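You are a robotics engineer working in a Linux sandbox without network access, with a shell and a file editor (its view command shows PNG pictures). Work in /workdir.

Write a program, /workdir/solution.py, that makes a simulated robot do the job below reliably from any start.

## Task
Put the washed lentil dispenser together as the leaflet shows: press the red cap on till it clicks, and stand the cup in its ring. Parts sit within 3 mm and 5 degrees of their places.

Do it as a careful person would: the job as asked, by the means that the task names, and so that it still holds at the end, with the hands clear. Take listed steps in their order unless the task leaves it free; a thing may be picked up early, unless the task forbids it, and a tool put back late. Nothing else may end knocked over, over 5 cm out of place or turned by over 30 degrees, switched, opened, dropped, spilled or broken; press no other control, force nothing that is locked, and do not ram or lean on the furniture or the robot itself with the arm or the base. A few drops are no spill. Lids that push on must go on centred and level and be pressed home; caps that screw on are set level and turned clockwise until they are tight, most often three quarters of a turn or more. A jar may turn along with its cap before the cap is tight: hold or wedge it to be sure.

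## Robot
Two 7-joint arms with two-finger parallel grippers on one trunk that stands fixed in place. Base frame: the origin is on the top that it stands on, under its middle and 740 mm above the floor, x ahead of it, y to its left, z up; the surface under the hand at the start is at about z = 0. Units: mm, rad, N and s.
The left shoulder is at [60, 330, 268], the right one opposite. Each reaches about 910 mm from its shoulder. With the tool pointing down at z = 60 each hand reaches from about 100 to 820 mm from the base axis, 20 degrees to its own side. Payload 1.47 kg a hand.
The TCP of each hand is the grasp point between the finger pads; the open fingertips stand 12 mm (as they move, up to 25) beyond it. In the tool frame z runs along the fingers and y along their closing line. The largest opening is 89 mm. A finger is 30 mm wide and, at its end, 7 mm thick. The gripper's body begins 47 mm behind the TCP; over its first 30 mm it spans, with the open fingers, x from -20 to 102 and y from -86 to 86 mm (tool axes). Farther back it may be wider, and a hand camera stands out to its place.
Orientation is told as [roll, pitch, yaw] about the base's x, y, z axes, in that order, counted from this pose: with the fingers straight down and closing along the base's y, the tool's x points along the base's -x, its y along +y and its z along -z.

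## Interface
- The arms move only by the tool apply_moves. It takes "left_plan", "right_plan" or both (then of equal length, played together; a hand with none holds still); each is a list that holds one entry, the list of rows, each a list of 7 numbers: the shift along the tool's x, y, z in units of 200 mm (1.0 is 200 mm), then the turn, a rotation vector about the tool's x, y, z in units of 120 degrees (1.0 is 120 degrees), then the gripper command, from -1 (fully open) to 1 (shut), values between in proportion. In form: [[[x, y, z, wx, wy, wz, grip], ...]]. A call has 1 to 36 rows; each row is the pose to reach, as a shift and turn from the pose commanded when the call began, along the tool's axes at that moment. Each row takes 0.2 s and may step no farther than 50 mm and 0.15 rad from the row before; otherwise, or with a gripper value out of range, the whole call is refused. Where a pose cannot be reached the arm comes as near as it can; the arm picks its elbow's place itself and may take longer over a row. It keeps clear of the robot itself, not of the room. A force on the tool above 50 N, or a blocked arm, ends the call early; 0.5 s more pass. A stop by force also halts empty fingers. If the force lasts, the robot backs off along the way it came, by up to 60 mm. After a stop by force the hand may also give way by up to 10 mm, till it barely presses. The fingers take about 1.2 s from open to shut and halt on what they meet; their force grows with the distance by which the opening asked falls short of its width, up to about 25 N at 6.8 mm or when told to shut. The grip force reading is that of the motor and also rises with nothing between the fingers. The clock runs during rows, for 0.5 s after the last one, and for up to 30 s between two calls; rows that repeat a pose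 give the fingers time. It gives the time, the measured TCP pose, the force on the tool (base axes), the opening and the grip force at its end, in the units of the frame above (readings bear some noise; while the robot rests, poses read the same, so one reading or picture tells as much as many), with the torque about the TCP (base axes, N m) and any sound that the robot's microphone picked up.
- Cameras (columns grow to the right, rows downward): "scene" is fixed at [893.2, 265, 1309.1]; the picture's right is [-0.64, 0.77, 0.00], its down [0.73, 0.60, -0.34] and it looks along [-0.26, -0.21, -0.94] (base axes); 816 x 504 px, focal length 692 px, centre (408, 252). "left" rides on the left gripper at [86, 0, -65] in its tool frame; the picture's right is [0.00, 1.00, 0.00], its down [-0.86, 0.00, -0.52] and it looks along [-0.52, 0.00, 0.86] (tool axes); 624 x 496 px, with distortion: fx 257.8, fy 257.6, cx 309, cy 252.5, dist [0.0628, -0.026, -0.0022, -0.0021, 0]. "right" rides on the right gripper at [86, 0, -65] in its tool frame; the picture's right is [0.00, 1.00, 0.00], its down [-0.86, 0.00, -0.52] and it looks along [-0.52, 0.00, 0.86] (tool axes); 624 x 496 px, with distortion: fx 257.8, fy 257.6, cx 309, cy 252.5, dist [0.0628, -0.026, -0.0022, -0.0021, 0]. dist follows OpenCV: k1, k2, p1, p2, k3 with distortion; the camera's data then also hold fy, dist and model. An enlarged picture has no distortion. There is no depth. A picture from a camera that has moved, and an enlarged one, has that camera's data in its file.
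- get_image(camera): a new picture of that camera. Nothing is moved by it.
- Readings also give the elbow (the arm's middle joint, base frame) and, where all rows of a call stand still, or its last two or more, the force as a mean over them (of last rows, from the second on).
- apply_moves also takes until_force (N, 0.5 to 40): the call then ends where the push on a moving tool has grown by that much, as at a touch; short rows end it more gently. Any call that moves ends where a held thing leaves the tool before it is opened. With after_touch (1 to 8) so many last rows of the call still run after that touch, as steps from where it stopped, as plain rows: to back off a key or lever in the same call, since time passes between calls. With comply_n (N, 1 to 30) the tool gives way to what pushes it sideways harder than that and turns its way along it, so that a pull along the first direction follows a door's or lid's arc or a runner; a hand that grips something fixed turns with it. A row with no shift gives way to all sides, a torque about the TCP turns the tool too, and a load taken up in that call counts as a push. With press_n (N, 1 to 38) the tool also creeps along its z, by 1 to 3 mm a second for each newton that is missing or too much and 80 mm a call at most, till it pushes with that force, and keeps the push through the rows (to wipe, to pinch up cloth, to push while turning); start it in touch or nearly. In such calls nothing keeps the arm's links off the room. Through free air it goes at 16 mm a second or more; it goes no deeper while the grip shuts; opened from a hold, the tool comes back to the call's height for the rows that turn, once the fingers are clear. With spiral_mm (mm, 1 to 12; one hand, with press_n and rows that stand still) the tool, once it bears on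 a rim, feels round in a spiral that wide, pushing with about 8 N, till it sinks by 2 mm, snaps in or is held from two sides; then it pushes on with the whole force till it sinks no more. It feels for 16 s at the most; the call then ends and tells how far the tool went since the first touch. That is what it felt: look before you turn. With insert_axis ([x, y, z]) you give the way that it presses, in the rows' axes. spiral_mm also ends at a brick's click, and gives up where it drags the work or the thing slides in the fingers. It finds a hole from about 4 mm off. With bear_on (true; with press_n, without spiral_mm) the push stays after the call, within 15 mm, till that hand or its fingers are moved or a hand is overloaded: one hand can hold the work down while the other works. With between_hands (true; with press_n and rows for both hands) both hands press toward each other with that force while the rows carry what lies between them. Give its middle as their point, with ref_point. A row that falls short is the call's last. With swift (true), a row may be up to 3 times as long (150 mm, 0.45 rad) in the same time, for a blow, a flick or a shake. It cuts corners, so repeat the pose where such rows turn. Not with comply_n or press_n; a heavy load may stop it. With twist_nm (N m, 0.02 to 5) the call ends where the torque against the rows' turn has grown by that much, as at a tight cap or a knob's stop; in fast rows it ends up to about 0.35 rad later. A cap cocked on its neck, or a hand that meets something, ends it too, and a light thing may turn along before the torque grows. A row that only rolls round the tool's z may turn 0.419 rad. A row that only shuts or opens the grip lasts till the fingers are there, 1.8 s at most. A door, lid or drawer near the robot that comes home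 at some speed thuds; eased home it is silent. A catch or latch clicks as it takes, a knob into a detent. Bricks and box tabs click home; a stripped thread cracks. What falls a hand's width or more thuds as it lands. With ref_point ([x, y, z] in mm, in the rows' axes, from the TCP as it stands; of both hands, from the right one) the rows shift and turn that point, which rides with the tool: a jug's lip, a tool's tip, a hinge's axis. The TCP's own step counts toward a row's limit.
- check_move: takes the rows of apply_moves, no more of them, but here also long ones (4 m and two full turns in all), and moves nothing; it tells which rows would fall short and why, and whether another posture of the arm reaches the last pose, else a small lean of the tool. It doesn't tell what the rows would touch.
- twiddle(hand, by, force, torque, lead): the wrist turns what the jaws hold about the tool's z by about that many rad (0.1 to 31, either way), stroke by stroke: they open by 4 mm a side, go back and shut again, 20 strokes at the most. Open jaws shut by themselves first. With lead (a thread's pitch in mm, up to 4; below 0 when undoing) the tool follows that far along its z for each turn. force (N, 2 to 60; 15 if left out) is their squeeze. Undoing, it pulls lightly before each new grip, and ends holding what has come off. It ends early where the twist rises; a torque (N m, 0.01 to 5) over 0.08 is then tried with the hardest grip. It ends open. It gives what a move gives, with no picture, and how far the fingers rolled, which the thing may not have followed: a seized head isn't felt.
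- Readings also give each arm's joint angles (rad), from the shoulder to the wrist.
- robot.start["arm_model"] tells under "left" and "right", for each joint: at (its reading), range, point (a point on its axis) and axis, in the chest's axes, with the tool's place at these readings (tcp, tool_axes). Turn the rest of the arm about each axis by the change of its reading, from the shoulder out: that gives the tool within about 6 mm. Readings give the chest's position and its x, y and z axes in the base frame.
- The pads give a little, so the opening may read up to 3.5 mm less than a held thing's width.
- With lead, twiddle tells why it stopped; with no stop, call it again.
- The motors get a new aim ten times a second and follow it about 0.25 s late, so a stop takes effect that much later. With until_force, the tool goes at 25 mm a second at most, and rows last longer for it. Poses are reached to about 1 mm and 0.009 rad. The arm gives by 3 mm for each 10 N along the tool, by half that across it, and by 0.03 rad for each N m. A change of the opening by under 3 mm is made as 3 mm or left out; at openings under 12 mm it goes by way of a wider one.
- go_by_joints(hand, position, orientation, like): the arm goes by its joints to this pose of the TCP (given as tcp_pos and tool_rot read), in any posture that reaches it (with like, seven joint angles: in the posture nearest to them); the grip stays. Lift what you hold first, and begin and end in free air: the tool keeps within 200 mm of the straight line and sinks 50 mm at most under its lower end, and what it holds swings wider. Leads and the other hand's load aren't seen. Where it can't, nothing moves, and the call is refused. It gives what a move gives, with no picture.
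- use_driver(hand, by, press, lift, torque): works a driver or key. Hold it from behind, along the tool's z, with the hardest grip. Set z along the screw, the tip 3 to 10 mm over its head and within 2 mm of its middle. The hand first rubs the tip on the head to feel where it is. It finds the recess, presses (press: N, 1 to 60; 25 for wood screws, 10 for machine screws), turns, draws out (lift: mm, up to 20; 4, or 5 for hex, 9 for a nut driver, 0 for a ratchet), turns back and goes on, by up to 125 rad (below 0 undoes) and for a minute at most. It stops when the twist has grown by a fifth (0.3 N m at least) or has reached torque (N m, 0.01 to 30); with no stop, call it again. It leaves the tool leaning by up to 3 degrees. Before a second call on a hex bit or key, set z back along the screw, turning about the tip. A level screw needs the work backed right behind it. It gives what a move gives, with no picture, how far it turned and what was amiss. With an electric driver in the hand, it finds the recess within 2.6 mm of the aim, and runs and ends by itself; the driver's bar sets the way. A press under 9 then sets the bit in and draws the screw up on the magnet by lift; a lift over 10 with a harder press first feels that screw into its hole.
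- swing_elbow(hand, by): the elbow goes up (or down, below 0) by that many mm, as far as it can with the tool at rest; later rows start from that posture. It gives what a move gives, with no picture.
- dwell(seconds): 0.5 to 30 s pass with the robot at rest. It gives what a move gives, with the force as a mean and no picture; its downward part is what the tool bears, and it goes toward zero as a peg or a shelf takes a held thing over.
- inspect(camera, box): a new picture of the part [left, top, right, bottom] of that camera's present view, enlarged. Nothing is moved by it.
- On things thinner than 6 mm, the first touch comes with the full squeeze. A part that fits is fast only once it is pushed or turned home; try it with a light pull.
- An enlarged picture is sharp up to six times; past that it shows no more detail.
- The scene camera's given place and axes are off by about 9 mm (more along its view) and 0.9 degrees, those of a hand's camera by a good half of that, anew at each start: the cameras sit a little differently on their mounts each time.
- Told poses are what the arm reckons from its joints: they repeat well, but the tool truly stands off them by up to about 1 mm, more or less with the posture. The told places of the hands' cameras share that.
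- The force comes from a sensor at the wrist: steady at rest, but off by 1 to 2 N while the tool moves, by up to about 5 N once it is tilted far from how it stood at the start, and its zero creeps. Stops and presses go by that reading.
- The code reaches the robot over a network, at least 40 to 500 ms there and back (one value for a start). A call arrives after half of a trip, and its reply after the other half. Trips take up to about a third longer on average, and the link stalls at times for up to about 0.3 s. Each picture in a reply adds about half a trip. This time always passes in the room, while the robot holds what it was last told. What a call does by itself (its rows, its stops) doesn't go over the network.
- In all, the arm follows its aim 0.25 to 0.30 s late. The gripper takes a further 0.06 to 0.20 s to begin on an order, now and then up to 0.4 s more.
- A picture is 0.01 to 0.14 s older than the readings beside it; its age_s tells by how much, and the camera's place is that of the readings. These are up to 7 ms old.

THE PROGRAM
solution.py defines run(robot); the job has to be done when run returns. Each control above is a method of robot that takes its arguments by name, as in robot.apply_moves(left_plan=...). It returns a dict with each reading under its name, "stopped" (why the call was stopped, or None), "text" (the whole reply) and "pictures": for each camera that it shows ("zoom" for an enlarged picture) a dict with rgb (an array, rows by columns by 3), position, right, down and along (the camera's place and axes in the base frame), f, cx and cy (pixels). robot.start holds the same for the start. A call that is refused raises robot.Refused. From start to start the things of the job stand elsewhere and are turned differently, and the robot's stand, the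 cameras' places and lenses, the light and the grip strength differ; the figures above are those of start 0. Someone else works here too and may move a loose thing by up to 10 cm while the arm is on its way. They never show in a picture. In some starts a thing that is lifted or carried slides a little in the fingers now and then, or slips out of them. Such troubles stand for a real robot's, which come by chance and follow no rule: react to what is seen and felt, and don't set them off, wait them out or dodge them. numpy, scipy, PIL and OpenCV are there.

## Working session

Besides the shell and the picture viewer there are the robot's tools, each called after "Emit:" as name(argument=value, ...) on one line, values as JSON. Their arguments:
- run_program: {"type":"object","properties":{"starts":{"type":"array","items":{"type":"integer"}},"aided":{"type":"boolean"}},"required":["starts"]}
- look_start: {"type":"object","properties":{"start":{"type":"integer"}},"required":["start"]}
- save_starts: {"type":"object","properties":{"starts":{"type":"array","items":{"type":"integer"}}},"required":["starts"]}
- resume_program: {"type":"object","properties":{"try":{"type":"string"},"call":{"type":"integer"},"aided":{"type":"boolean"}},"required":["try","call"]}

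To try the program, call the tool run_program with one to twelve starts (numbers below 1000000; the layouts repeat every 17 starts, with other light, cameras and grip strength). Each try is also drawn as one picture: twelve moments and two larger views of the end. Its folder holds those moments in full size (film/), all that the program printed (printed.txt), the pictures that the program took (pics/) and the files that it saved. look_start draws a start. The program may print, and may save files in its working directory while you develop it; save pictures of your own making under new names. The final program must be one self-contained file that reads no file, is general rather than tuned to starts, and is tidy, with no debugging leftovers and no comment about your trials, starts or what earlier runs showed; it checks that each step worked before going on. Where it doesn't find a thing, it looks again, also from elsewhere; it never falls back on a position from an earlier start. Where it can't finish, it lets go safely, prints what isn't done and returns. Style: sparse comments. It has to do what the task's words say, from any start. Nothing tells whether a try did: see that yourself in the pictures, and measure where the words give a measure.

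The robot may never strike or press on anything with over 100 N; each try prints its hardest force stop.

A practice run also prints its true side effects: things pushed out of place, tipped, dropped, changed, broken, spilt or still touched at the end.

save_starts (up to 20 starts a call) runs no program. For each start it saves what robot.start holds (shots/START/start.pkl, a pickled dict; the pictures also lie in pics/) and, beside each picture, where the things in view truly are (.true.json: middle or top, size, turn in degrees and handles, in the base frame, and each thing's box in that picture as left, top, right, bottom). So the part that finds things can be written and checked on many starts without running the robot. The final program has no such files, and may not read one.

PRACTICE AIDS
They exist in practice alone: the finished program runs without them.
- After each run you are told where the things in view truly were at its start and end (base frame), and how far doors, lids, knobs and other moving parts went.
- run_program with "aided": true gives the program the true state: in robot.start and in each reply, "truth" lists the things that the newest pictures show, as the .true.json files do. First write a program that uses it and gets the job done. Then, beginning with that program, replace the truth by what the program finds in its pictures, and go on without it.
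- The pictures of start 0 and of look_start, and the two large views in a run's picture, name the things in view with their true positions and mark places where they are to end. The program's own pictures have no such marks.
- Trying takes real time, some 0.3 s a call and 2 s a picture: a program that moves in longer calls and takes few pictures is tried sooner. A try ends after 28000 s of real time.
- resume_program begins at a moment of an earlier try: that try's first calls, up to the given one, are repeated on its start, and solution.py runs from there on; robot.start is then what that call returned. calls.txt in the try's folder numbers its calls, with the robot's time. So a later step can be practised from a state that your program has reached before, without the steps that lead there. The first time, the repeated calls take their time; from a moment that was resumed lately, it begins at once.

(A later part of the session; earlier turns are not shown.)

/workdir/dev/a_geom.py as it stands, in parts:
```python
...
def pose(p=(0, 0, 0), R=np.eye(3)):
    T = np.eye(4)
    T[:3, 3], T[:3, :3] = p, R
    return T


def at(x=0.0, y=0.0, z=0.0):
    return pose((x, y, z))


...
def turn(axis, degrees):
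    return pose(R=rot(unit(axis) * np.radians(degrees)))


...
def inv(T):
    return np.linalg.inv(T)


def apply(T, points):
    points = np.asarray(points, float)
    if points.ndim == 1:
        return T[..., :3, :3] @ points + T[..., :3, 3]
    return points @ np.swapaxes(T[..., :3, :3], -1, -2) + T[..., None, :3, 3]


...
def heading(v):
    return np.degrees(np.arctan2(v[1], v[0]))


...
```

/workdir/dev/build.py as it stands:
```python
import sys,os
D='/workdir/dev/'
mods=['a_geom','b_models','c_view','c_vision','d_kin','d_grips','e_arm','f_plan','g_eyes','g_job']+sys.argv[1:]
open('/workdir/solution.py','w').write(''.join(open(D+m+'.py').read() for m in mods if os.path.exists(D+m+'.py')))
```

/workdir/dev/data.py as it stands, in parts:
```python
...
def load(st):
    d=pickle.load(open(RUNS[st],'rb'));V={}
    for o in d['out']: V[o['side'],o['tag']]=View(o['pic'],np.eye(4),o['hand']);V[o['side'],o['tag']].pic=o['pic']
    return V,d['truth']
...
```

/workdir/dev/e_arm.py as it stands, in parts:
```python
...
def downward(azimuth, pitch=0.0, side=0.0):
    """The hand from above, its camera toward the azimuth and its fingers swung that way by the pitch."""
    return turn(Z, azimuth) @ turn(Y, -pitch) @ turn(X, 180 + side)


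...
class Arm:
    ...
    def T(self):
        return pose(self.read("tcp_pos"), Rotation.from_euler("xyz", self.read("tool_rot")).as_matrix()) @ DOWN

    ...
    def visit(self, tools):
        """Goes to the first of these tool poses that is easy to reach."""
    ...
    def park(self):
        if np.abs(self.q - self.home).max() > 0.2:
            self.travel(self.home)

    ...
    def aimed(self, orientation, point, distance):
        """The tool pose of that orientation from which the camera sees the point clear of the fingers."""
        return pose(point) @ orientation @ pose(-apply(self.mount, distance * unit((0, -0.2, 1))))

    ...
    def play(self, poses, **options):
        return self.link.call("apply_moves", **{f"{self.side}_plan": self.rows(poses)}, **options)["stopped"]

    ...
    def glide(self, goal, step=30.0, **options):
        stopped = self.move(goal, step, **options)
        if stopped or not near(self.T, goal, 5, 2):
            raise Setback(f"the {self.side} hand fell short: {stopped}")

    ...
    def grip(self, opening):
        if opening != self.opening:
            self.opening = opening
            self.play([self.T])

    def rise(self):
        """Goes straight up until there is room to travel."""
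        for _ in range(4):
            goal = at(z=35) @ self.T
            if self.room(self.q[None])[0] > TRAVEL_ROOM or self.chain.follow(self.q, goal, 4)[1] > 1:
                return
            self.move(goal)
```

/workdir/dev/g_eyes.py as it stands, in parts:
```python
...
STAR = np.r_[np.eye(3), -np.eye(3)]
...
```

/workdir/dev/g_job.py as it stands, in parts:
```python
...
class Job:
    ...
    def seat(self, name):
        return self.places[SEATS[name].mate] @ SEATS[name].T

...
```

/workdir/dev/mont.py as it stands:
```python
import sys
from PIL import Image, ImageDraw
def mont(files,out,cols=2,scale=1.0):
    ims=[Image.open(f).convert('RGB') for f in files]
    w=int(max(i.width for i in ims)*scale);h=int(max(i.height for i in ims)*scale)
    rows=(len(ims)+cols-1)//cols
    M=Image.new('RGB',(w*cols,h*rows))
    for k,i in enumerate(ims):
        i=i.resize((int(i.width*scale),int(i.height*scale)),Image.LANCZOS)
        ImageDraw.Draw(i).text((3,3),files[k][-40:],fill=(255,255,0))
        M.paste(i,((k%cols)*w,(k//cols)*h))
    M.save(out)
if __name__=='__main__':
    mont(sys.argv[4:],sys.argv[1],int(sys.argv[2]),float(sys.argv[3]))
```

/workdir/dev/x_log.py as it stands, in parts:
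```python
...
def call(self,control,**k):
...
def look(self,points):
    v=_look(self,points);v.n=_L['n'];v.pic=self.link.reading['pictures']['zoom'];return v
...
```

View /tmp/m.png

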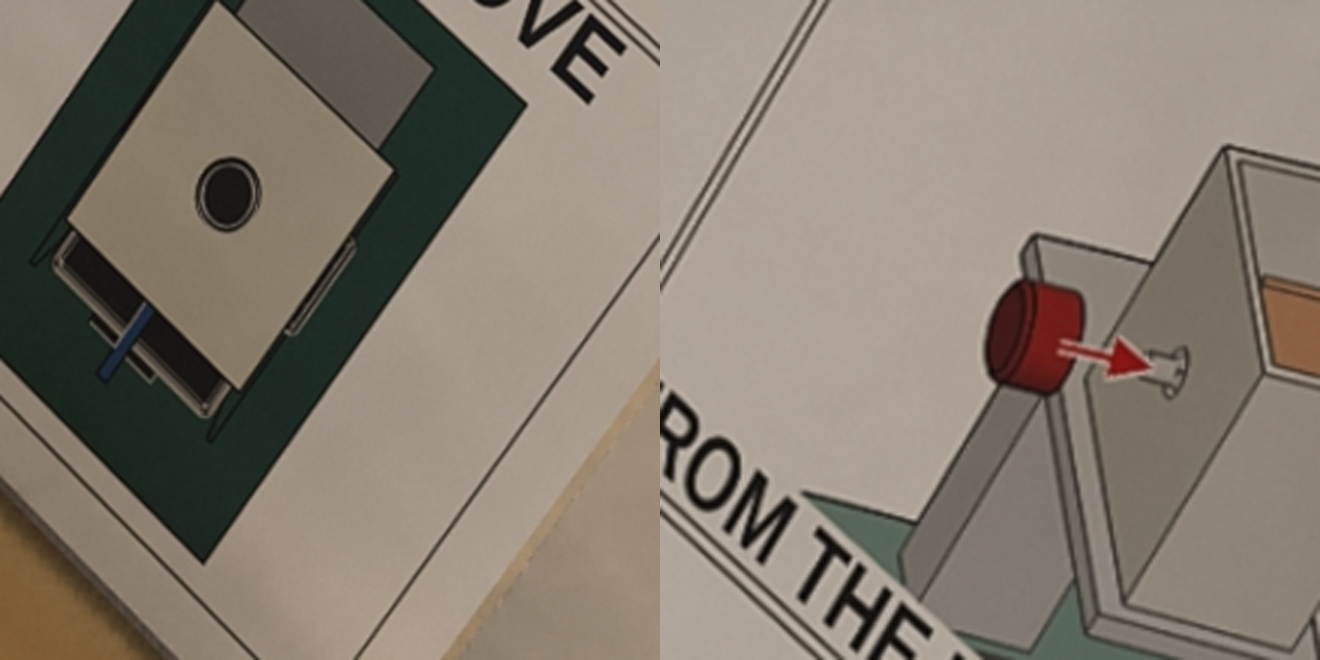

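```bash
cd /workdir/dev; cp ../runs/013_start10/state0060.pkl resume.pkl; cat > x_exp.py <<'E'

def run(robot):
    job=Job(robot);R,L=job.arms
    R.park()
    for loc in((150,-72,45),(52,-72,45),(-45,-30,120)):
        p=apply(job.places['leaflet'],loc)
        L.visit([L.aimed(downward(a,pt),p,d) for d in(230,280,330) for pt in(-20,-10,0) for a in(0,20,-20)])
        v=L.look(p+35*STAR)
E
python build.py x_log x_exp
```

```text
(no output)
```

Emit:
resume_program(try="013_start10", call=60)

```text
start 10: the program ran to its end; ended at 92 s after 12 calls; force stops 0; side effects: none; picture: runs/021_start10/film.png
truly, at the start (base frame, mm): dispenser stand middle [471.0, 48.0, 52.0], turned 19.0 degrees; drip tray middle [653.0, -345.0, 20.0], turned -162.0 degrees; wheel housing middle [455.0, 240.0, 49.0], turned 90.0 degrees; paddle wheel middle [456.0, 340.0, 39.0], turned 0.0 degrees; knob axle middle [540.0, 318.0, 28.0], turned 92.0 degrees; lentil hopper middle [368.0, -327.0, 52.0], turned 24.0 degrees; stone sieve middle [569.0, -185.0, 20.0], turned 163.0 degrees; hopper lid middle [637.0, -25.0, 15.0], turned 167.0 degrees; portion cup middle [663.0, 139.0, 24.0], turned 7.0 degrees; axle cap middle [584.0, 231.0, 20.0], turned -179.0 degrees; dispenser leaflet middle [194.0, -13.0, 133.0], turned 90.0 degrees; wheel board middle [525.0, 320.0, 20.0], turned 90.0 degrees; hopper board middle [532.0, -260.0, 5.0], turned 93.0 degrees
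truly, at the end (base frame, mm): dispenser stand middle [471.0, 48.0, 52.0], turned 19.0 degrees; drip tray middle [653.0, -345.0, 20.0], turned -162.0 degrees; wheel housing middle [455.0, 240.0, 49.0], turned 90.0 degrees; paddle wheel middle [456.0, 340.0, 39.0], turned 0.0 degrees; knob axle middle [540.0, 318.0, 28.0], turned 92.0 degrees; lentil hopper middle [368.0, -327.0, 52.0], turned 24.0 degrees; stone sieve middle [569.0, -185.0, 20.0], turned 163.0 degrees; hopper lid middle [637.0, -25.0, 15.0], turned 167.0 degrees; portion cup middle [663.0, 139.0, 24.0], turned 7.0 degrees; axle cap middle [584.0, 231.0, 20.0], turned -179.0 degrees; dispenser leaflet middle [194.0, -13.0, 133.0], turned 90.0 degrees; teal t-shirt middle [287.0, -554.0, 40.0], its own corners (two of the hem, then the upper outer ends) [[226.0, -580.0, 5.0], [277.0, -533.0, 5.0], [394.0, -566.0, 5.0], [311.0, -594.0, 5.0]], the middle of its top edge [303.0, -573.0, 83.0], 17% lying open; hopper board middle [532.0, -260.0, 5.0], turned 93.0 degrees; clothes basket middle [305.0, -542.0, 45.0], turned 90.0 degrees
```

```bash
cd /workdir; python dev/mont.py /tmp/m.png 2 1.2 runs/021_start10/pics/*zoom.png
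```

```text
(no output)
```

View /tmp/m.png

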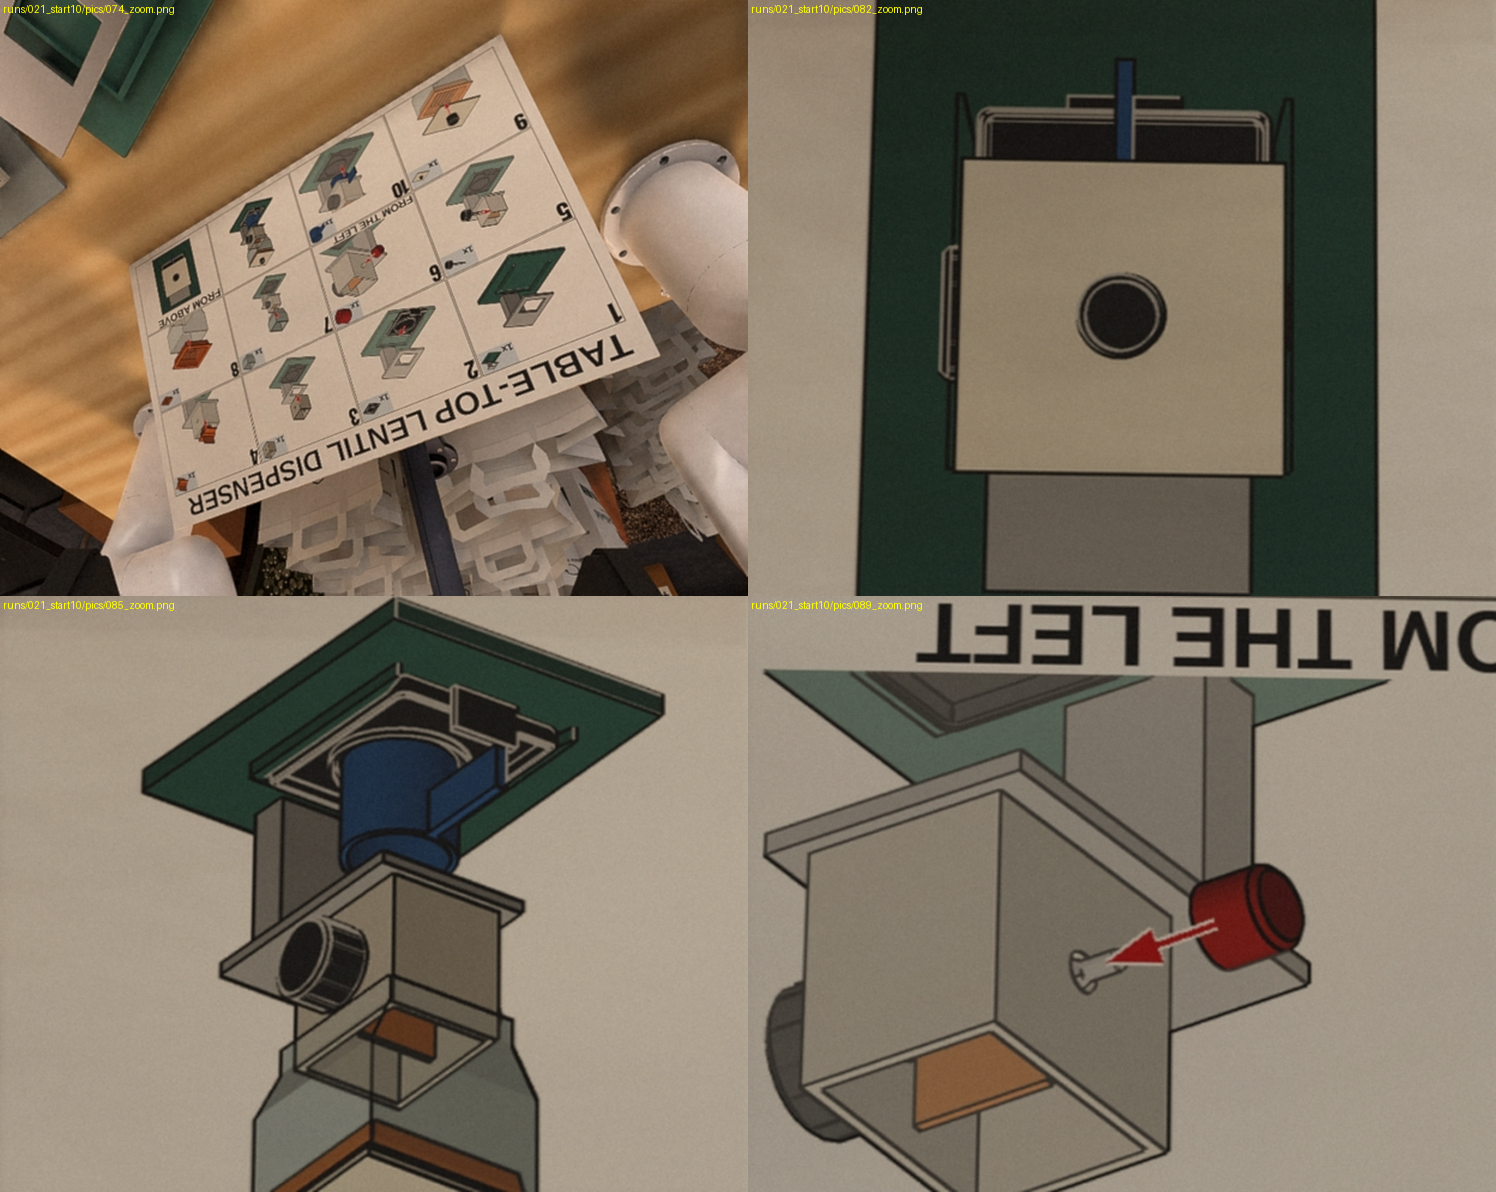

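```bash
cd /workdir/dev; cp ../runs/013_start10/state0214.pkl resume.pkl; cat > x_exp.py <<'E'

def run(robot):
    job=Job(robot);arm=job.arms[1];arm.opening=0
    seat,S,arm.hold,F0=pickle.load(open('/workdir/runs/020_start10/exp.pkl','rb'))
    B=seat[:3,:3].T
    def F(): return B@np.array(job.link.call('dwell',seconds=.5)[arm.side+'_wrist_force'])
    def show(t): print(t,(inv(seat)@arm.T@arm.hold)[:3,3],F()-F0)
    def rel(Ts):
        P=pose((arm.T@arm.hold)[:3,3],seat[:3,:3])
        arm.play([P@T@inv(P)@arm.T for T in Ts])
    rel([at(2)]*2);show('back')
    for r in(1,2,3):
        rel([at(0,r*np.cos(a),r*np.sin(a)) for a in np.arange(17)*np.pi/4]+[at()]*2);show(r)
    for a in(8,16):
        rel([turn(X,a*np.sin(t)) for t in np.arange(1,17)*np.pi/8]+[at()]*2);show(('roll',a))
    for ax in(Y,Z):
        rel([turn(ax,2*np.sin(t)) for t in np.arange(1,17)*np.pi/8]+[at()]*2);show(('tilt',ax))
E
python build.py x_log x_exp; tail -1 ../runs/020_start10/calls.txt
```

```text
297 407.0 s dwell
```

Emit:
resume_program(try="020_start10", call=297)

```text
start 10: the program ran to its end; ended at 450 s after 18 calls; force stops 0; side effects: disp axle is still touched; picture: runs/022_start10/film.png
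truly, at the start (base frame, mm): dispenser stand middle [471.0, 48.0, 52.0], turned 19.0 degrees; drip tray middle [653.0, -345.0, 20.0], turned -162.0 degrees; wheel housing middle [455.0, 240.0, 49.0], turned 90.0 degrees; paddle wheel middle [456.0, 340.0, 39.0], turned 0.0 degrees; knob axle middle [540.0, 318.0, 28.0], turned 92.0 degrees; lentil hopper middle [368.0, -327.0, 52.0], turned 24.0 degrees; stone sieve middle [569.0, -185.0, 20.0], turned 163.0 degrees; hopper lid middle [637.0, -25.0, 15.0], turned 167.0 degrees; portion cup middle [663.0, 139.0, 24.0], turned 7.0 degrees; axle cap middle [584.0, 231.0, 20.0], turned -179.0 degrees; dispenser leaflet middle [194.0, -13.0, 133.0], turned 90.0 degrees; wheel board middle [525.0, 320.0, 20.0], turned 90.0 degrees; hopper board middle [532.0, -260.0, 5.0], turned 93.0 degrees
truly, at the end (base frame, mm): dispenser stand middle [471.0, 48.0, 52.0], turned 19.0 degrees; drip tray middle [474.0, 39.0, 25.0], turned 18.0 degrees; wheel housing middle [469.0, 50.0, 130.0], turned 19.0 degrees; paddle wheel middle [469.0, 49.0, 138.0], turned -73.0 degrees; knob axle middle [477.0, 52.0, 138.0], turned -29.0 degrees; lentil hopper middle [368.0, -327.0, 52.0], turned 24.0 degrees; stone sieve middle [569.0, -185.0, 20.0], turned 163.0 degrees; hopper lid middle [637.0, -25.0, 15.0], turned 167.0 degrees; portion cup middle [663.0, 139.0, 24.0], turned 7.0 degrees; axle cap middle [585.0, 231.0, 20.0], turned 0.0 degrees; wheel board middle [524.0, 320.0, 20.0], turned 90.0 degrees; dispenser leaflet middle [194.0, -13.0, 133.0], turned 90.0 degrees; hopper board middle [532.0, -260.0, 5.0], turned 93.0 degrees; teal t-shirt middle [287.0, -554.0, 40.0], its own corners (two of the hem, then the upper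 outer ends) [[226.0, -580.0, 5.0], [277.0, -533.0, 5.0], [394.0, -566.0, 5.0], [311.0, -594.0, 5.0]], the middle of its top edge [303.0, -573.0, 83.0], 17% lying open; clothes basket middle [305.0, -542.0, 45.0], turned 90.0 degrees
back [0.5 0.1 0.2] [5.1 0.6 1.9]
1 [ 0.3 -0.1  0.5] [5.3 0.2 2.1]
2 [ 0.4 -0.2  0.5] [5.3 0.  1.9]
3 [ 0.6  0.6 -0. ] [4.7 1.4 2.2]
('roll', 8) [ 0.3 -0.3  0.5] [ 5.  -0.6  1.7]
('roll', 16) [ 0.2 -0.1  0.7] [ 4.5 -1.1  1.5]
('tilt', array([0., 1., 0.])) [ 0.3 -0.1  0.6] [ 4.7 -0.3  1.9]
('tilt', array([0., 0., 1.])) [ 0.2 -0.2  0.9] [ 4.9 -0.1  2. ]
```

```bash
cd /workdir/dev; cat > x_exp.py <<'E'

def run(robot):
    job=Job(robot);arm=job.arms[1];arm.opening=0
    seat,S,arm.hold,F0=pickle.load(open('/workdir/runs/020_start10/exp.pkl','rb'))
    B=seat[:3,:3].T
    def F(): return B@np.array(job.link.call('dwell',seconds=.5)[arm.side+'_wrist_force'])
    def show(t): print(t,(inv(seat)@arm.T@arm.hold)[:3,3],F()-F0)
    def rel(Ts):
        P=pose((arm.T@arm.hold)[:3,3],seat[:3,:3])
        arm.play([P@T@inv(P)@arm.T for T in Ts])
    for k in range(4):
        rel([at(2,0,.3)]*2);show('back')
    arm.grip(56);arm.glide(arm.T@at(z=-70),10);arm.rise()
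    h=heading(seat[:3,0])
    p=apply(seat,(1.5,0,0))
    job.places['axle']=seat
    for tools,pp,r in(([L for a in(90,-90) for L in[arm.aimed(downward(h+a,-8),p,190)]],p,14),([arm.aimed(downward(h+a,pt),p,190) for a in(90,-90) for pt in (42,)],p,14),([arm.aimed(downward(h+a,42),apply(seat,(-28,0,0)),200) for a in(90,-90)],apply(seat,(-28,0,0)),38)):
        arm.visit(tools);arm.look(pp+r*STAR)
E
python build.py x_log x_exp; tail -1 ../runs/022_start10/calls.txt
```

```text
315 450.1 s dwell
```

Emit:
resume_program(try="020_start10", call=297)

```text
start 10: the program ran to its end; ended at 437 s after 22 calls; force stops 0; side effects: none; picture: runs/023_start10/film.png
truly, at the start (base frame, mm): dispenser stand middle [471.0, 48.0, 52.0], turned 19.0 degrees; drip tray middle [653.0, -345.0, 20.0], turned -162.0 degrees; wheel housing middle [455.0, 240.0, 49.0], turned 90.0 degrees; paddle wheel middle [456.0, 340.0, 39.0], turned 0.0 degrees; knob axle middle [540.0, 318.0, 28.0], turned 92.0 degrees; lentil hopper middle [368.0, -327.0, 52.0], turned 24.0 degrees; stone sieve middle [569.0, -185.0, 20.0], turned 163.0 degrees; hopper lid middle [637.0, -25.0, 15.0], turned 167.0 degrees; portion cup middle [663.0, 139.0, 24.0], turned 7.0 degrees; axle cap middle [584.0, 231.0, 20.0], turned -179.0 degrees; dispenser leaflet middle [194.0, -13.0, 133.0], turned 90.0 degrees; wheel board middle [525.0, 320.0, 20.0], turned 90.0 degrees; hopper board middle [532.0, -260.0, 5.0], turned 93.0 degrees
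truly, at the end (base frame, mm): dispenser stand middle [471.0, 48.0, 52.0], turned 19.0 degrees; drip tray middle [475.0, 39.0, 25.0], turned 18.0 degrees; wheel housing middle [470.0, 50.0, 129.0], turned 19.0 degrees; paddle wheel middle [471.0, 49.0, 137.0], turned -61.0 degrees; knob axle middle [481.0, 53.0, 137.0], turned -53.0 degrees; lentil hopper middle [368.0, -327.0, 52.0], turned 24.0 degrees; stone sieve middle [569.0, -185.0, 20.0], turned 163.0 degrees; hopper lid middle [637.0, -25.0, 15.0], turned 167.0 degrees; portion cup middle [663.0, 139.0, 24.0], turned 7.0 degrees; axle cap middle [585.0, 231.0, 20.0], turned 0.0 degrees; wheel board middle [524.0, 320.0, 20.0], turned 90.0 degrees; dispenser leaflet middle [194.0, -13.0, 133.0], turned 90.0 degrees; teal t-shirt middle [287.0, -554.0, 40.0], its own corners (two of the hem, then the upper outer ends) [[226.0, -580.0, 5.0], [277.0, -533.0, 5.0], [394.0, -566.0, 5.0], [311.0, -594.0, 5.0]], the middle of its top edge [303.0, -573.0, 83.0], 17% lying open; clothes basket middle [305.0, -542.0, 45.0], turned 90.0 degrees; hopper board middle [532.0, -260.0, 5.0], turned 93.0 degrees
back [0.4 0.1 0.5] [4.9 0.7 1.9]
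back [ 0.9 -0.  -0.3] [2.7 0.9 1.9]
back [ 1.1 -1.4 -0. ] [-0.3 -0.4  0.6]
back [ 4.3 -0.7 -0.1] [-0.1  0.1  0.2]
```

```bash
cd /workdir; python dev/mont.py /tmp/m.png 3 0.85 $(ls runs/023_start10/pics/*zoom.png | tail -3)
```

```text
(no output)
```

View /tmp/m.png

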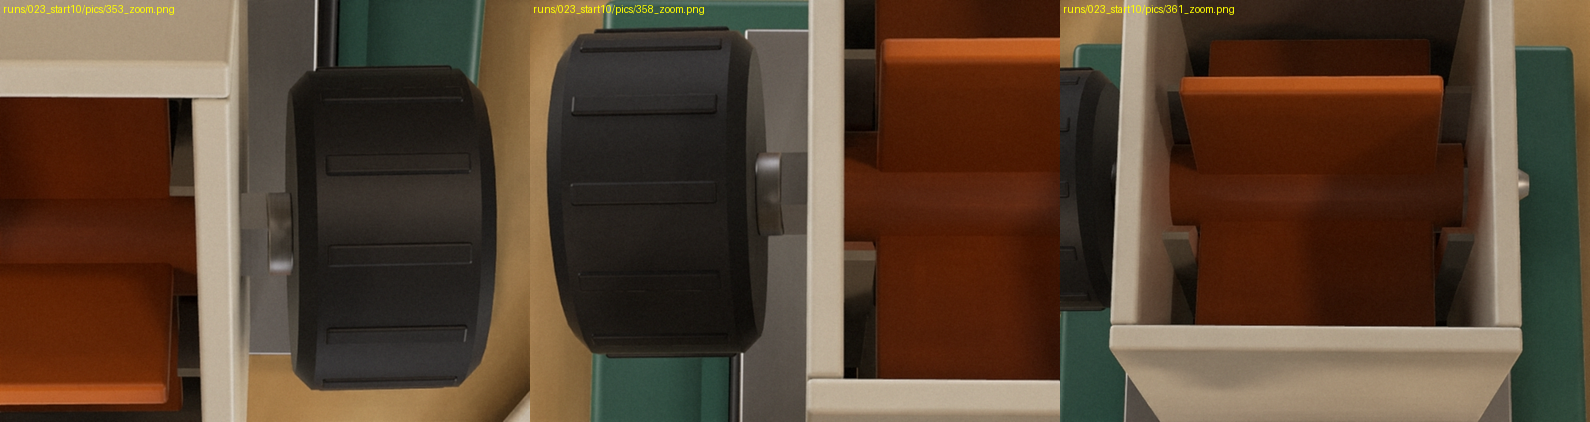

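```bash
cd /workdir/dev; cat > x_exp.py <<'E'

def run(robot):
    job=Job(robot);arm=job.arms[1];arm.opening=0
    seat,S,arm.hold,F0=pickle.load(open('/workdir/runs/020_start10/exp.pkl','rb'))
    B=seat[:3,:3].T
    def F(): return B@np.array(job.link.call('dwell',seconds=.5)[arm.side+'_wrist_force'])
    def show(t): print(t,(inv(seat)@arm.T@arm.hold)[:3,3],F()-F0)
    def rel(Ts):
        P=pose((arm.T@arm.hold)[:3,3],seat[:3,:3])
        arm.play([P@T@inv(P)@arm.T for T in Ts])
    show('s')
    rel([at(-2,0,1)]*2);show('up')
    for k in range(6):
        rel([at(-1.2*t/12,1.0*np.sin(t*np.pi/6),1.5*np.sin(t*np.pi/3)) for t in range(1,13)]);show(k)
    rel([at(1.5)]*2);show('back')
E
python build.py x_log x_exp; sed -n 256,259p ../runs/020_start10/calls.txt
```

```text
256 355.3 s dwell
257 362.9 s apply_moves
258 363.9 s apply_moves
259 365.1 s dwell
```

Emit:
resume_program(try="020_start10", call=257)

```text
start 10: the program ran to its end; ended at 396 s after 19 calls; force stops 0; side effects: disp axle is still touched; picture: runs/024_start10/film.png
truly, at the start (base frame, mm): dispenser stand middle [471.0, 48.0, 52.0], turned 19.0 degrees; drip tray middle [653.0, -345.0, 20.0], turned -162.0 degrees; wheel housing middle [455.0, 240.0, 49.0], turned 90.0 degrees; paddle wheel middle [456.0, 340.0, 39.0], turned 0.0 degrees; knob axle middle [540.0, 318.0, 28.0], turned 92.0 degrees; lentil hopper middle [368.0, -327.0, 52.0], turned 24.0 degrees; stone sieve middle [569.0, -185.0, 20.0], turned 163.0 degrees; hopper lid middle [637.0, -25.0, 15.0], turned 167.0 degrees; portion cup middle [663.0, 139.0, 24.0], turned 7.0 degrees; axle cap middle [584.0, 231.0, 20.0], turned -179.0 degrees; dispenser leaflet middle [194.0, -13.0,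 133.0], turned 90.0 degrees; wheel board middle [525.0, 320.0, 20.0], turned 90.0 degrees; hopper board middle [532.0, -260.0, 5.0], turned 93.0 degrees
truly, at the end (base frame, mm): dispenser stand middle [471.0, 48.0, 52.0], turned 19.0 degrees; drip tray middle [475.0, 39.0, 25.0], turned 18.0 degrees; wheel housing middle [470.0, 50.0, 129.0], turned 18.0 degrees; paddle wheel middle [471.0, 50.0, 137.0], turned -71.0 degrees; knob axle middle [476.0, 52.0, 137.0], turned -64.0 degrees; lentil hopper middle [368.0, -327.0, 52.0], turned 24.0 degrees; stone sieve middle [569.0, -185.0, 20.0], turned 163.0 degrees; hopper lid middle [637.0, -25.0, 15.0], turned 167.0 degrees; portion cup middle [663.0, 139.0, 24.0], turned 7.0 degrees; axle cap middle [585.0, 231.0, 20.0], turned 0.0 degrees; wheel board middle [524.0, 320.0, 20.0], turned 90.0 degrees; dispenser leaflet middle [194.0, -13.0, 133.0], turned 90.0 degrees; hopper board middle [532.0, -260.0, 5.0], turned 93.0 degrees; teal t-shirt middle [287.0, -554.0, 40.0], its own corners (two of the hem, then the upper outer ends) [[226.0, -580.0, 5.0], [277.0, -533.0, 5.0], [394.0, -566.0, 5.0], [311.0, -594.0, 5.0]], the middle of its top edge [303.0, -573.0, 83.0], 17% lying open; clothes basket middle [305.0, -542.0, 45.0], turned 90.0 degrees
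s [ 7.  -0.7  0.3] [ 1.1 -0.3  2.9]
up [ 5.  -0.6  0.2] [-0.  -0.   0.3]
0 [ 3.8 -0.2  0.4] [ 0.1 -0.1  0.5]
1 [ 2.8 -0.4  0.2] [0.2 0.  0.8]
2 [1.8 0.2 0.2] [0.  0.1 0.2]
3 [ 0.6 -0.9  0.3] [ 1.5 -0.1  0.7]
4 [-0.4 -0.6  0.4] [0.3 0.1 0.7]
5 [-2.  -0.4  0.5] [ 0.  -0.2  0.5]
back [-0.3 -0.3  0.5] [-0.  -0.   0.2]
```

```bash
cd /workdir/dev; cat t_par.py data.py; ls ../runs/013_start10/pics | head -5; ls ../runs/013_start10/pics | wc -l; cat ../runs/013_start10/pics/$(ls ../runs/013_start10/pics | grep zoom.json | head -1); grep -E "calibrated" ../runs/013_start1?/log.txt
```

```text
from data import *
cal=pickle.load(open('cal.pkl','rb'))
def rodloop(s,c,r):
    for k in range(len(c)):
        a,b=c[k-1],c[k];d=unit(b-a)*2
        s.line(a+d,b-d,r);s.line(a+d,b-d,-r)
def tray(a=39.5,y0=-46.5,y1=50.5,h=8.5,r=1.5,zb=1.5,yr=11.3,ro=31.3,ri=28.8,zr=6.3,tx=15.7,t0=-51.8,t1=-48.7,tz=21.7):
    s=Shape();rodloop(s,rect(-a,a,y0,y1,h),r);rodloop(s,rect(-a,a,y0,y1,zb),r)
    s.walls(*[rect(-a-e,a+e,y0-e,y1+e,z) for e in(-r,r) for z in(zb,h)]);s.block(-a,a,y0,y1,0,2)
    s.ring((0,yr,zr),Z,ro);s.ring((0,yr,zr),Z,ri);s.box(-tx,tx,t0,t1,9,tz);return s
def stand(bx=70,by=92.5,zb=12.7,sx=36.2,s0=-37.3,s1=81,zs=103,z1=97.7,hx=23.7,h0=-21.8,h1=27.7,cx=20,c0=62,c1=80,ro=47,ri=41.7,r0=-65.4,r1=44,r2=47,zr=20.7,z0=0.5):
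    s=Shape(4);s.loop(square(bx,by,z0),square(bx,by,zb));s.block(-bx,bx,-by,by,z0,zb)
    shelf=[rect(-sx,sx,s0,s1,z) for z in(z1,zs)];hole=[rect(-hx,hx,h0,h1,z) for z in(z1,zs)];s.loop(*shelf,*hole);s.walls(*shelf,*hole);s.box(-cx,cx,c0,c1,zb,z1)
    for k in(-1,1):
        rail=[np.array([(ro*k,r0,z),(ro*k,r2,z),(ri*k,r2,z),(ri*k,r0+16,z)]) for z in(zb,zr)];s.loop(rail[1]);s.solid(*rail)
    s.box(-ri,ri,r1,r2,zb,zr);return s
def housing(a=27,b=35,ia=23.7,ib=31.7,z0=14,zh=48,rh=5.5):
    s=Shape();low,high,inner=square(a,b,z0),square(a,b,80),square(ia,ib,80);s.loop(low,high,inner);s.join(low,high);s.walls(low,high,inner,square(ia,ib,z0))
    for k in(-1,1): s.ring((a*k,0,zh),X,rh)
    return s
def hopper(ca=30.3,cb=38.3,z0=0,z1=10,z2=36,a=42,i=39.3,la=24,lb=32,zl=10):
    s=Shape(clear=True);L=[square(ca,cb,z0),square(ca,cb,z1),square(a,a,z2),square(a,a,92)];inner=square(i,i,92)
    s.loop(L[0],L[3],inner,square(la,lb,zl));s.join(*L[2:]);s.join(*L[1:3]);s.solid(*L);return s
def sieve(a=44,z1=18,i=35.2,o=37.5,z0=0,p=26.4,w=2,zb=3):
    s=Shape();fl,inner=[square(a,a,z) for z in(z1,21)],square(i,i,21);s.loop(*fl,inner,square(o,o,z0));s.walls(*fl,inner,square(i,i,z1));s.walls(*[square(q,q,z) for q in(i,o) for z in(z0,z1)])
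    for x in np.linspace(-p,p,7):
        for k in(-1,1): s.line((x+w*k,-35,zb),(x+w*k,35,zb))
    return s
def lid(a=45,z0=6,z1=10,r=12,h=30,ch=2):
    s=Shape();s.box(-a,a,-a,a,z0,z1);s.pitch=1.5;s.rod(z1*Z,h*Z,r,(0,ch));return s
def cup(R=25,ri=22,t=2.2,L=75,z0=28,z1=49,zb=0):
    s=Shape(2.5);s.rod(zb*Z,50*Z,R);s.ring(50*Z,Z,ri);s.box(-t,t,-L,-R,z0,z1);return s
def wheel(l=23,r=7,q=3.9,w=18.5,t=1.3,R=28):
    s=Shape(2);s.rod(-l*X,l*X,r)
    for k in(-1,1): s.loop(square(q,q,l*k)[:,::-1]);s.box(-w,w,-t,t,r*k,R*k);s.box(-w,w,r*k,R*k,-t,t)
    return s
def axle(k1=22,R=19,ch=2,q=3.6,x1=-50.5,x2=-55.4,x3=-66.4,pr=2.8,cr=5,cl=3):
    s=Shape(2);s.rod(0*X,k1*X,R,(ch,ch));s.rod(-cl*X,0*X,cr);sh=[square(a,a,x)[:,::-1] for a,x in((q,-cl),(q,x1),(2.4,x2))];s.join(*sh[:2]);s.join(*sh[1:]);s.solid(*sh);s.rod(x3*X,x2*X,pr,(1,0));return s
def cap(l=18,R=11,ch=2,rh=3.1):
    s=Shape(1.2);s.rod(-l*X,0*X,R,(ch,0));s.ring(0*X,X,rh);return s
import inspect
def refine(n,sets,rounds=5,locked=True):
    f=globals()[n];par={k:float(v.default) for k,v in inspect.signature(f).parameters.items()};keys=list(par);p0=np.array(list(par.values()));p=p0.copy()
    for it in range(rounds):
        S=SHAPES[n]=f(*p);Ss=[f(*(p+np.eye(len(p))[k]*1e-3)) for k in range(len(p))];H=np.eye(len(p))*3;g=(p0-p)*3;qs=[]
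        for d in sets:
            m=fit(n,d['T'],d['views'],{},d['mm'],d['deg']);T=m.T;qs.append(m.quality);A=[];W=[];R=[];d['fit']=T
            for v in d['views']:
                e=apply(inv(T),v.eye);P,D,ok=S.outline(e);ok&=v.shows(apply(T,P));Pw=apply(T,P[ok]);off,w,ac=v.edges(Pw,D[ok]@T[:3,:3].T,2.5)
                li=w*np.exp(-.5*(off/[.9,.7,.5,.4,.4,.4][it])**2);sh=li/(li.sum(1,keepdims=True)+.15)*w
                Jp=np.array([(((s.outline(e)[0][ok]-P[ok])@T[:3,:3].T)*ac).sum(1)/1e-3 if len(s.samples)==len(S.samples) else 0*ac[:,0] for s in Ss]).T
                A.append(np.c_[Jp,ac,np.cross(Pw-T[:3,3],ac)]);W.append(sh.sum(1));R.append((sh*off).sum(1))
            A,W,R=map(np.concatenate,(A,W,R));h=A.T@(A*W[:,None]);b=A.T@R;k=len(p)
            pr=np.diag(np.r_[np.ones(3)*d['mm'],np.radians(np.ones(3)*d['deg'])]**-2.);h[k:,k:]+=pr;b[k:]+=pr@difference(T,d['T'])
            K=h[:k,k:]@inv(h[k:,k:]);H+=h[:k,:k]-K@h[k:,:k];g+=b[:k]-K@b[k:]
        p=p+1.4*np.linalg.solve(H,g)
        if it in(0,rounds-1): print(n,'q %.2f'%np.mean(qs),'err',np.mean([difference(d['T'],d['fit'])*[1,1,1,57,57,57] for d in sets],0),np.std([difference(d['T'],d['fit'])*[1,1,1,57,57,57] for d in sets],0))
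    print('   ',', '.join('%s=%.1f'%kv for kv in zip(keys,p)))
if __name__=='__main__':
    D={st:load(st) for st in RUNS}
    for st,(V,tr) in D.items():
        for (s,_),v in V.items(): v.T=v.told@cal[st,s]
    for n in sys.argv[1:]:
        sets=[]
        for st,(V,tr) in D.items():
            t=tr[NAMES[n]];T=true_pose(n,tr)
            if n=='stand': sets+=[dict(T=T,views=[V[s,'cal%d'%k] for k in range(4)],mm=3,deg=1) for s in('left','right')];continue
            if t['tilt'] not in(0,90) or (n=='cup' and t['tilt']): continue
            side='left' if t['centre'][1]>0 else 'right';vs=[V[side,NAMES[n]+str(k)] for k in(0,1) if (side,NAMES[n]+str(k)) in V]
            if n in('wheel','axle'): T=max((fit(n,T@turn(X,a),vs,{},3,5) for a in(-30,-15,0,15,30,45)),key=lambda m:m.quality).T;print(st,'roll %.0f'%np.degrees(np.arctan2(T[2,1],T[2,2])),end=' ')
            if len(vs)==2: sets.append(dict(T=T,views=vs,mm=3,deg=(.3,.3,2) if n not in('wheel','axle','cap') else 2))
        refine(n,sets)
import pickle,glob,re,time,sys,json,os
exec(''.join(open('/workdir/dev/'+f).read() for f in('a_geom.py','b_models.py','c_view.py','c_vision.py','d_kin.py','e_arm.py') if os.path.exists('/workdir/dev/'+f)))
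np.set_printoptions(suppress=True,precision=2,linewidth=170)
NAMES={'stand':'dispenser stand','tray':'drip tray','housing':'wheel housing','wheel':'paddle wheel','axle':'knob axle','cap':'axle cap','hopper':'lentil hopper','sieve':'stone sieve','lid':'hopper lid','cup':'portion cup','leaflet':'dispenser leaflet','left board':'wheel board','right board':'hopper board','basket':'clothes basket'}
RUNS={int(re.search(r'start(\d+)',f)[1]):f for f in glob.glob('/workdir/runs/009*/data.pkl')+glob.glob('/workdir/runs/010*/data.pkl')}
def load(st):
    d=pickle.load(open(RUNS[st],'rb'));V={}
    for o in d['out']: V[o['side'],o['tag']]=View(o['pic'],np.eye(4),o['hand']);V[o['side'],o['tag']].pic=o['pic']
    return V,d['truth']
def true_pose(n,truth):
    t=truth[NAMES[n]];yaw=t['yaw']+{'wheel':90,'cap':-90}.get(n,0)
    return pose(t['centre'])@turn(Z,yaw)@pose(-SHAPES[n].centre)
def overlay(v,items,scale=1):
    im=np.ascontiguousarray((v.rgb[...,::-1]*255).astype(np.uint8))
    for n,T in items:
        P,D,ok=SHAPES[n].outline(apply(inv(T),v.eye));P=apply(T,P)
        for u in v.project(P[ok&v.shows(P)]): cv2.circle(im,tuple(int(q) for q in u*8),9,(255,0,255),-1,cv2.LINE_AA,3)
    return cv2.resize(im,None,fx=scale,fy=scale,interpolation=cv2.INTER_AREA)
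def sheet(ims,cols,out='/workdir/view/m.png'):
    ims=list(ims)
    while len(ims)%cols: ims.append(ims[0]*0)
    cv2.imwrite(out,np.vstack([np.hstack(ims[i:i+cols]) for i in range(0,len(ims),cols)]))
000_left.json
000_left.png
000_right.json
000_right.png
000_scene.json
168
{"position": [441.3, -432.9, 511.6], "right": [0.1544, -0.9559, -0.2497], "down": [-0.9878, -0.1551, -0.017], "along": [-0.0225, 0.2494, -0.9681], "f": 412.4, "cx": 253.1, "cy": 297.1, "age_s": 0.03}../runs/013_start10/log.txt:41 calibrated left 1.1,-1.7,1.8|0,0,-0.5 err 1,-1.4,-0.6 y 18.4/19 t 0.1/0
../runs/013_start10/log.txt:57 calibrated right -4.3,-0.2,5.6|0,0.1,-0.2 err 0.6,-0.4,-0.3 y 18.9/19 t 0.1/0
../runs/013_start11/log.txt:42 calibrated left -5.2,3.4,-2|0,0.3,-0.1 err 1.3,0.5,-0.1 y -143.4/-144 t 0.2/0
../runs/013_start11/log.txt:58 calibrated right -5.3,-1.8,2.9|0.7,-0.3,-0.2 err 0.3,-0.6,-0.7 y -143.8/-144 t 0.1/0
```

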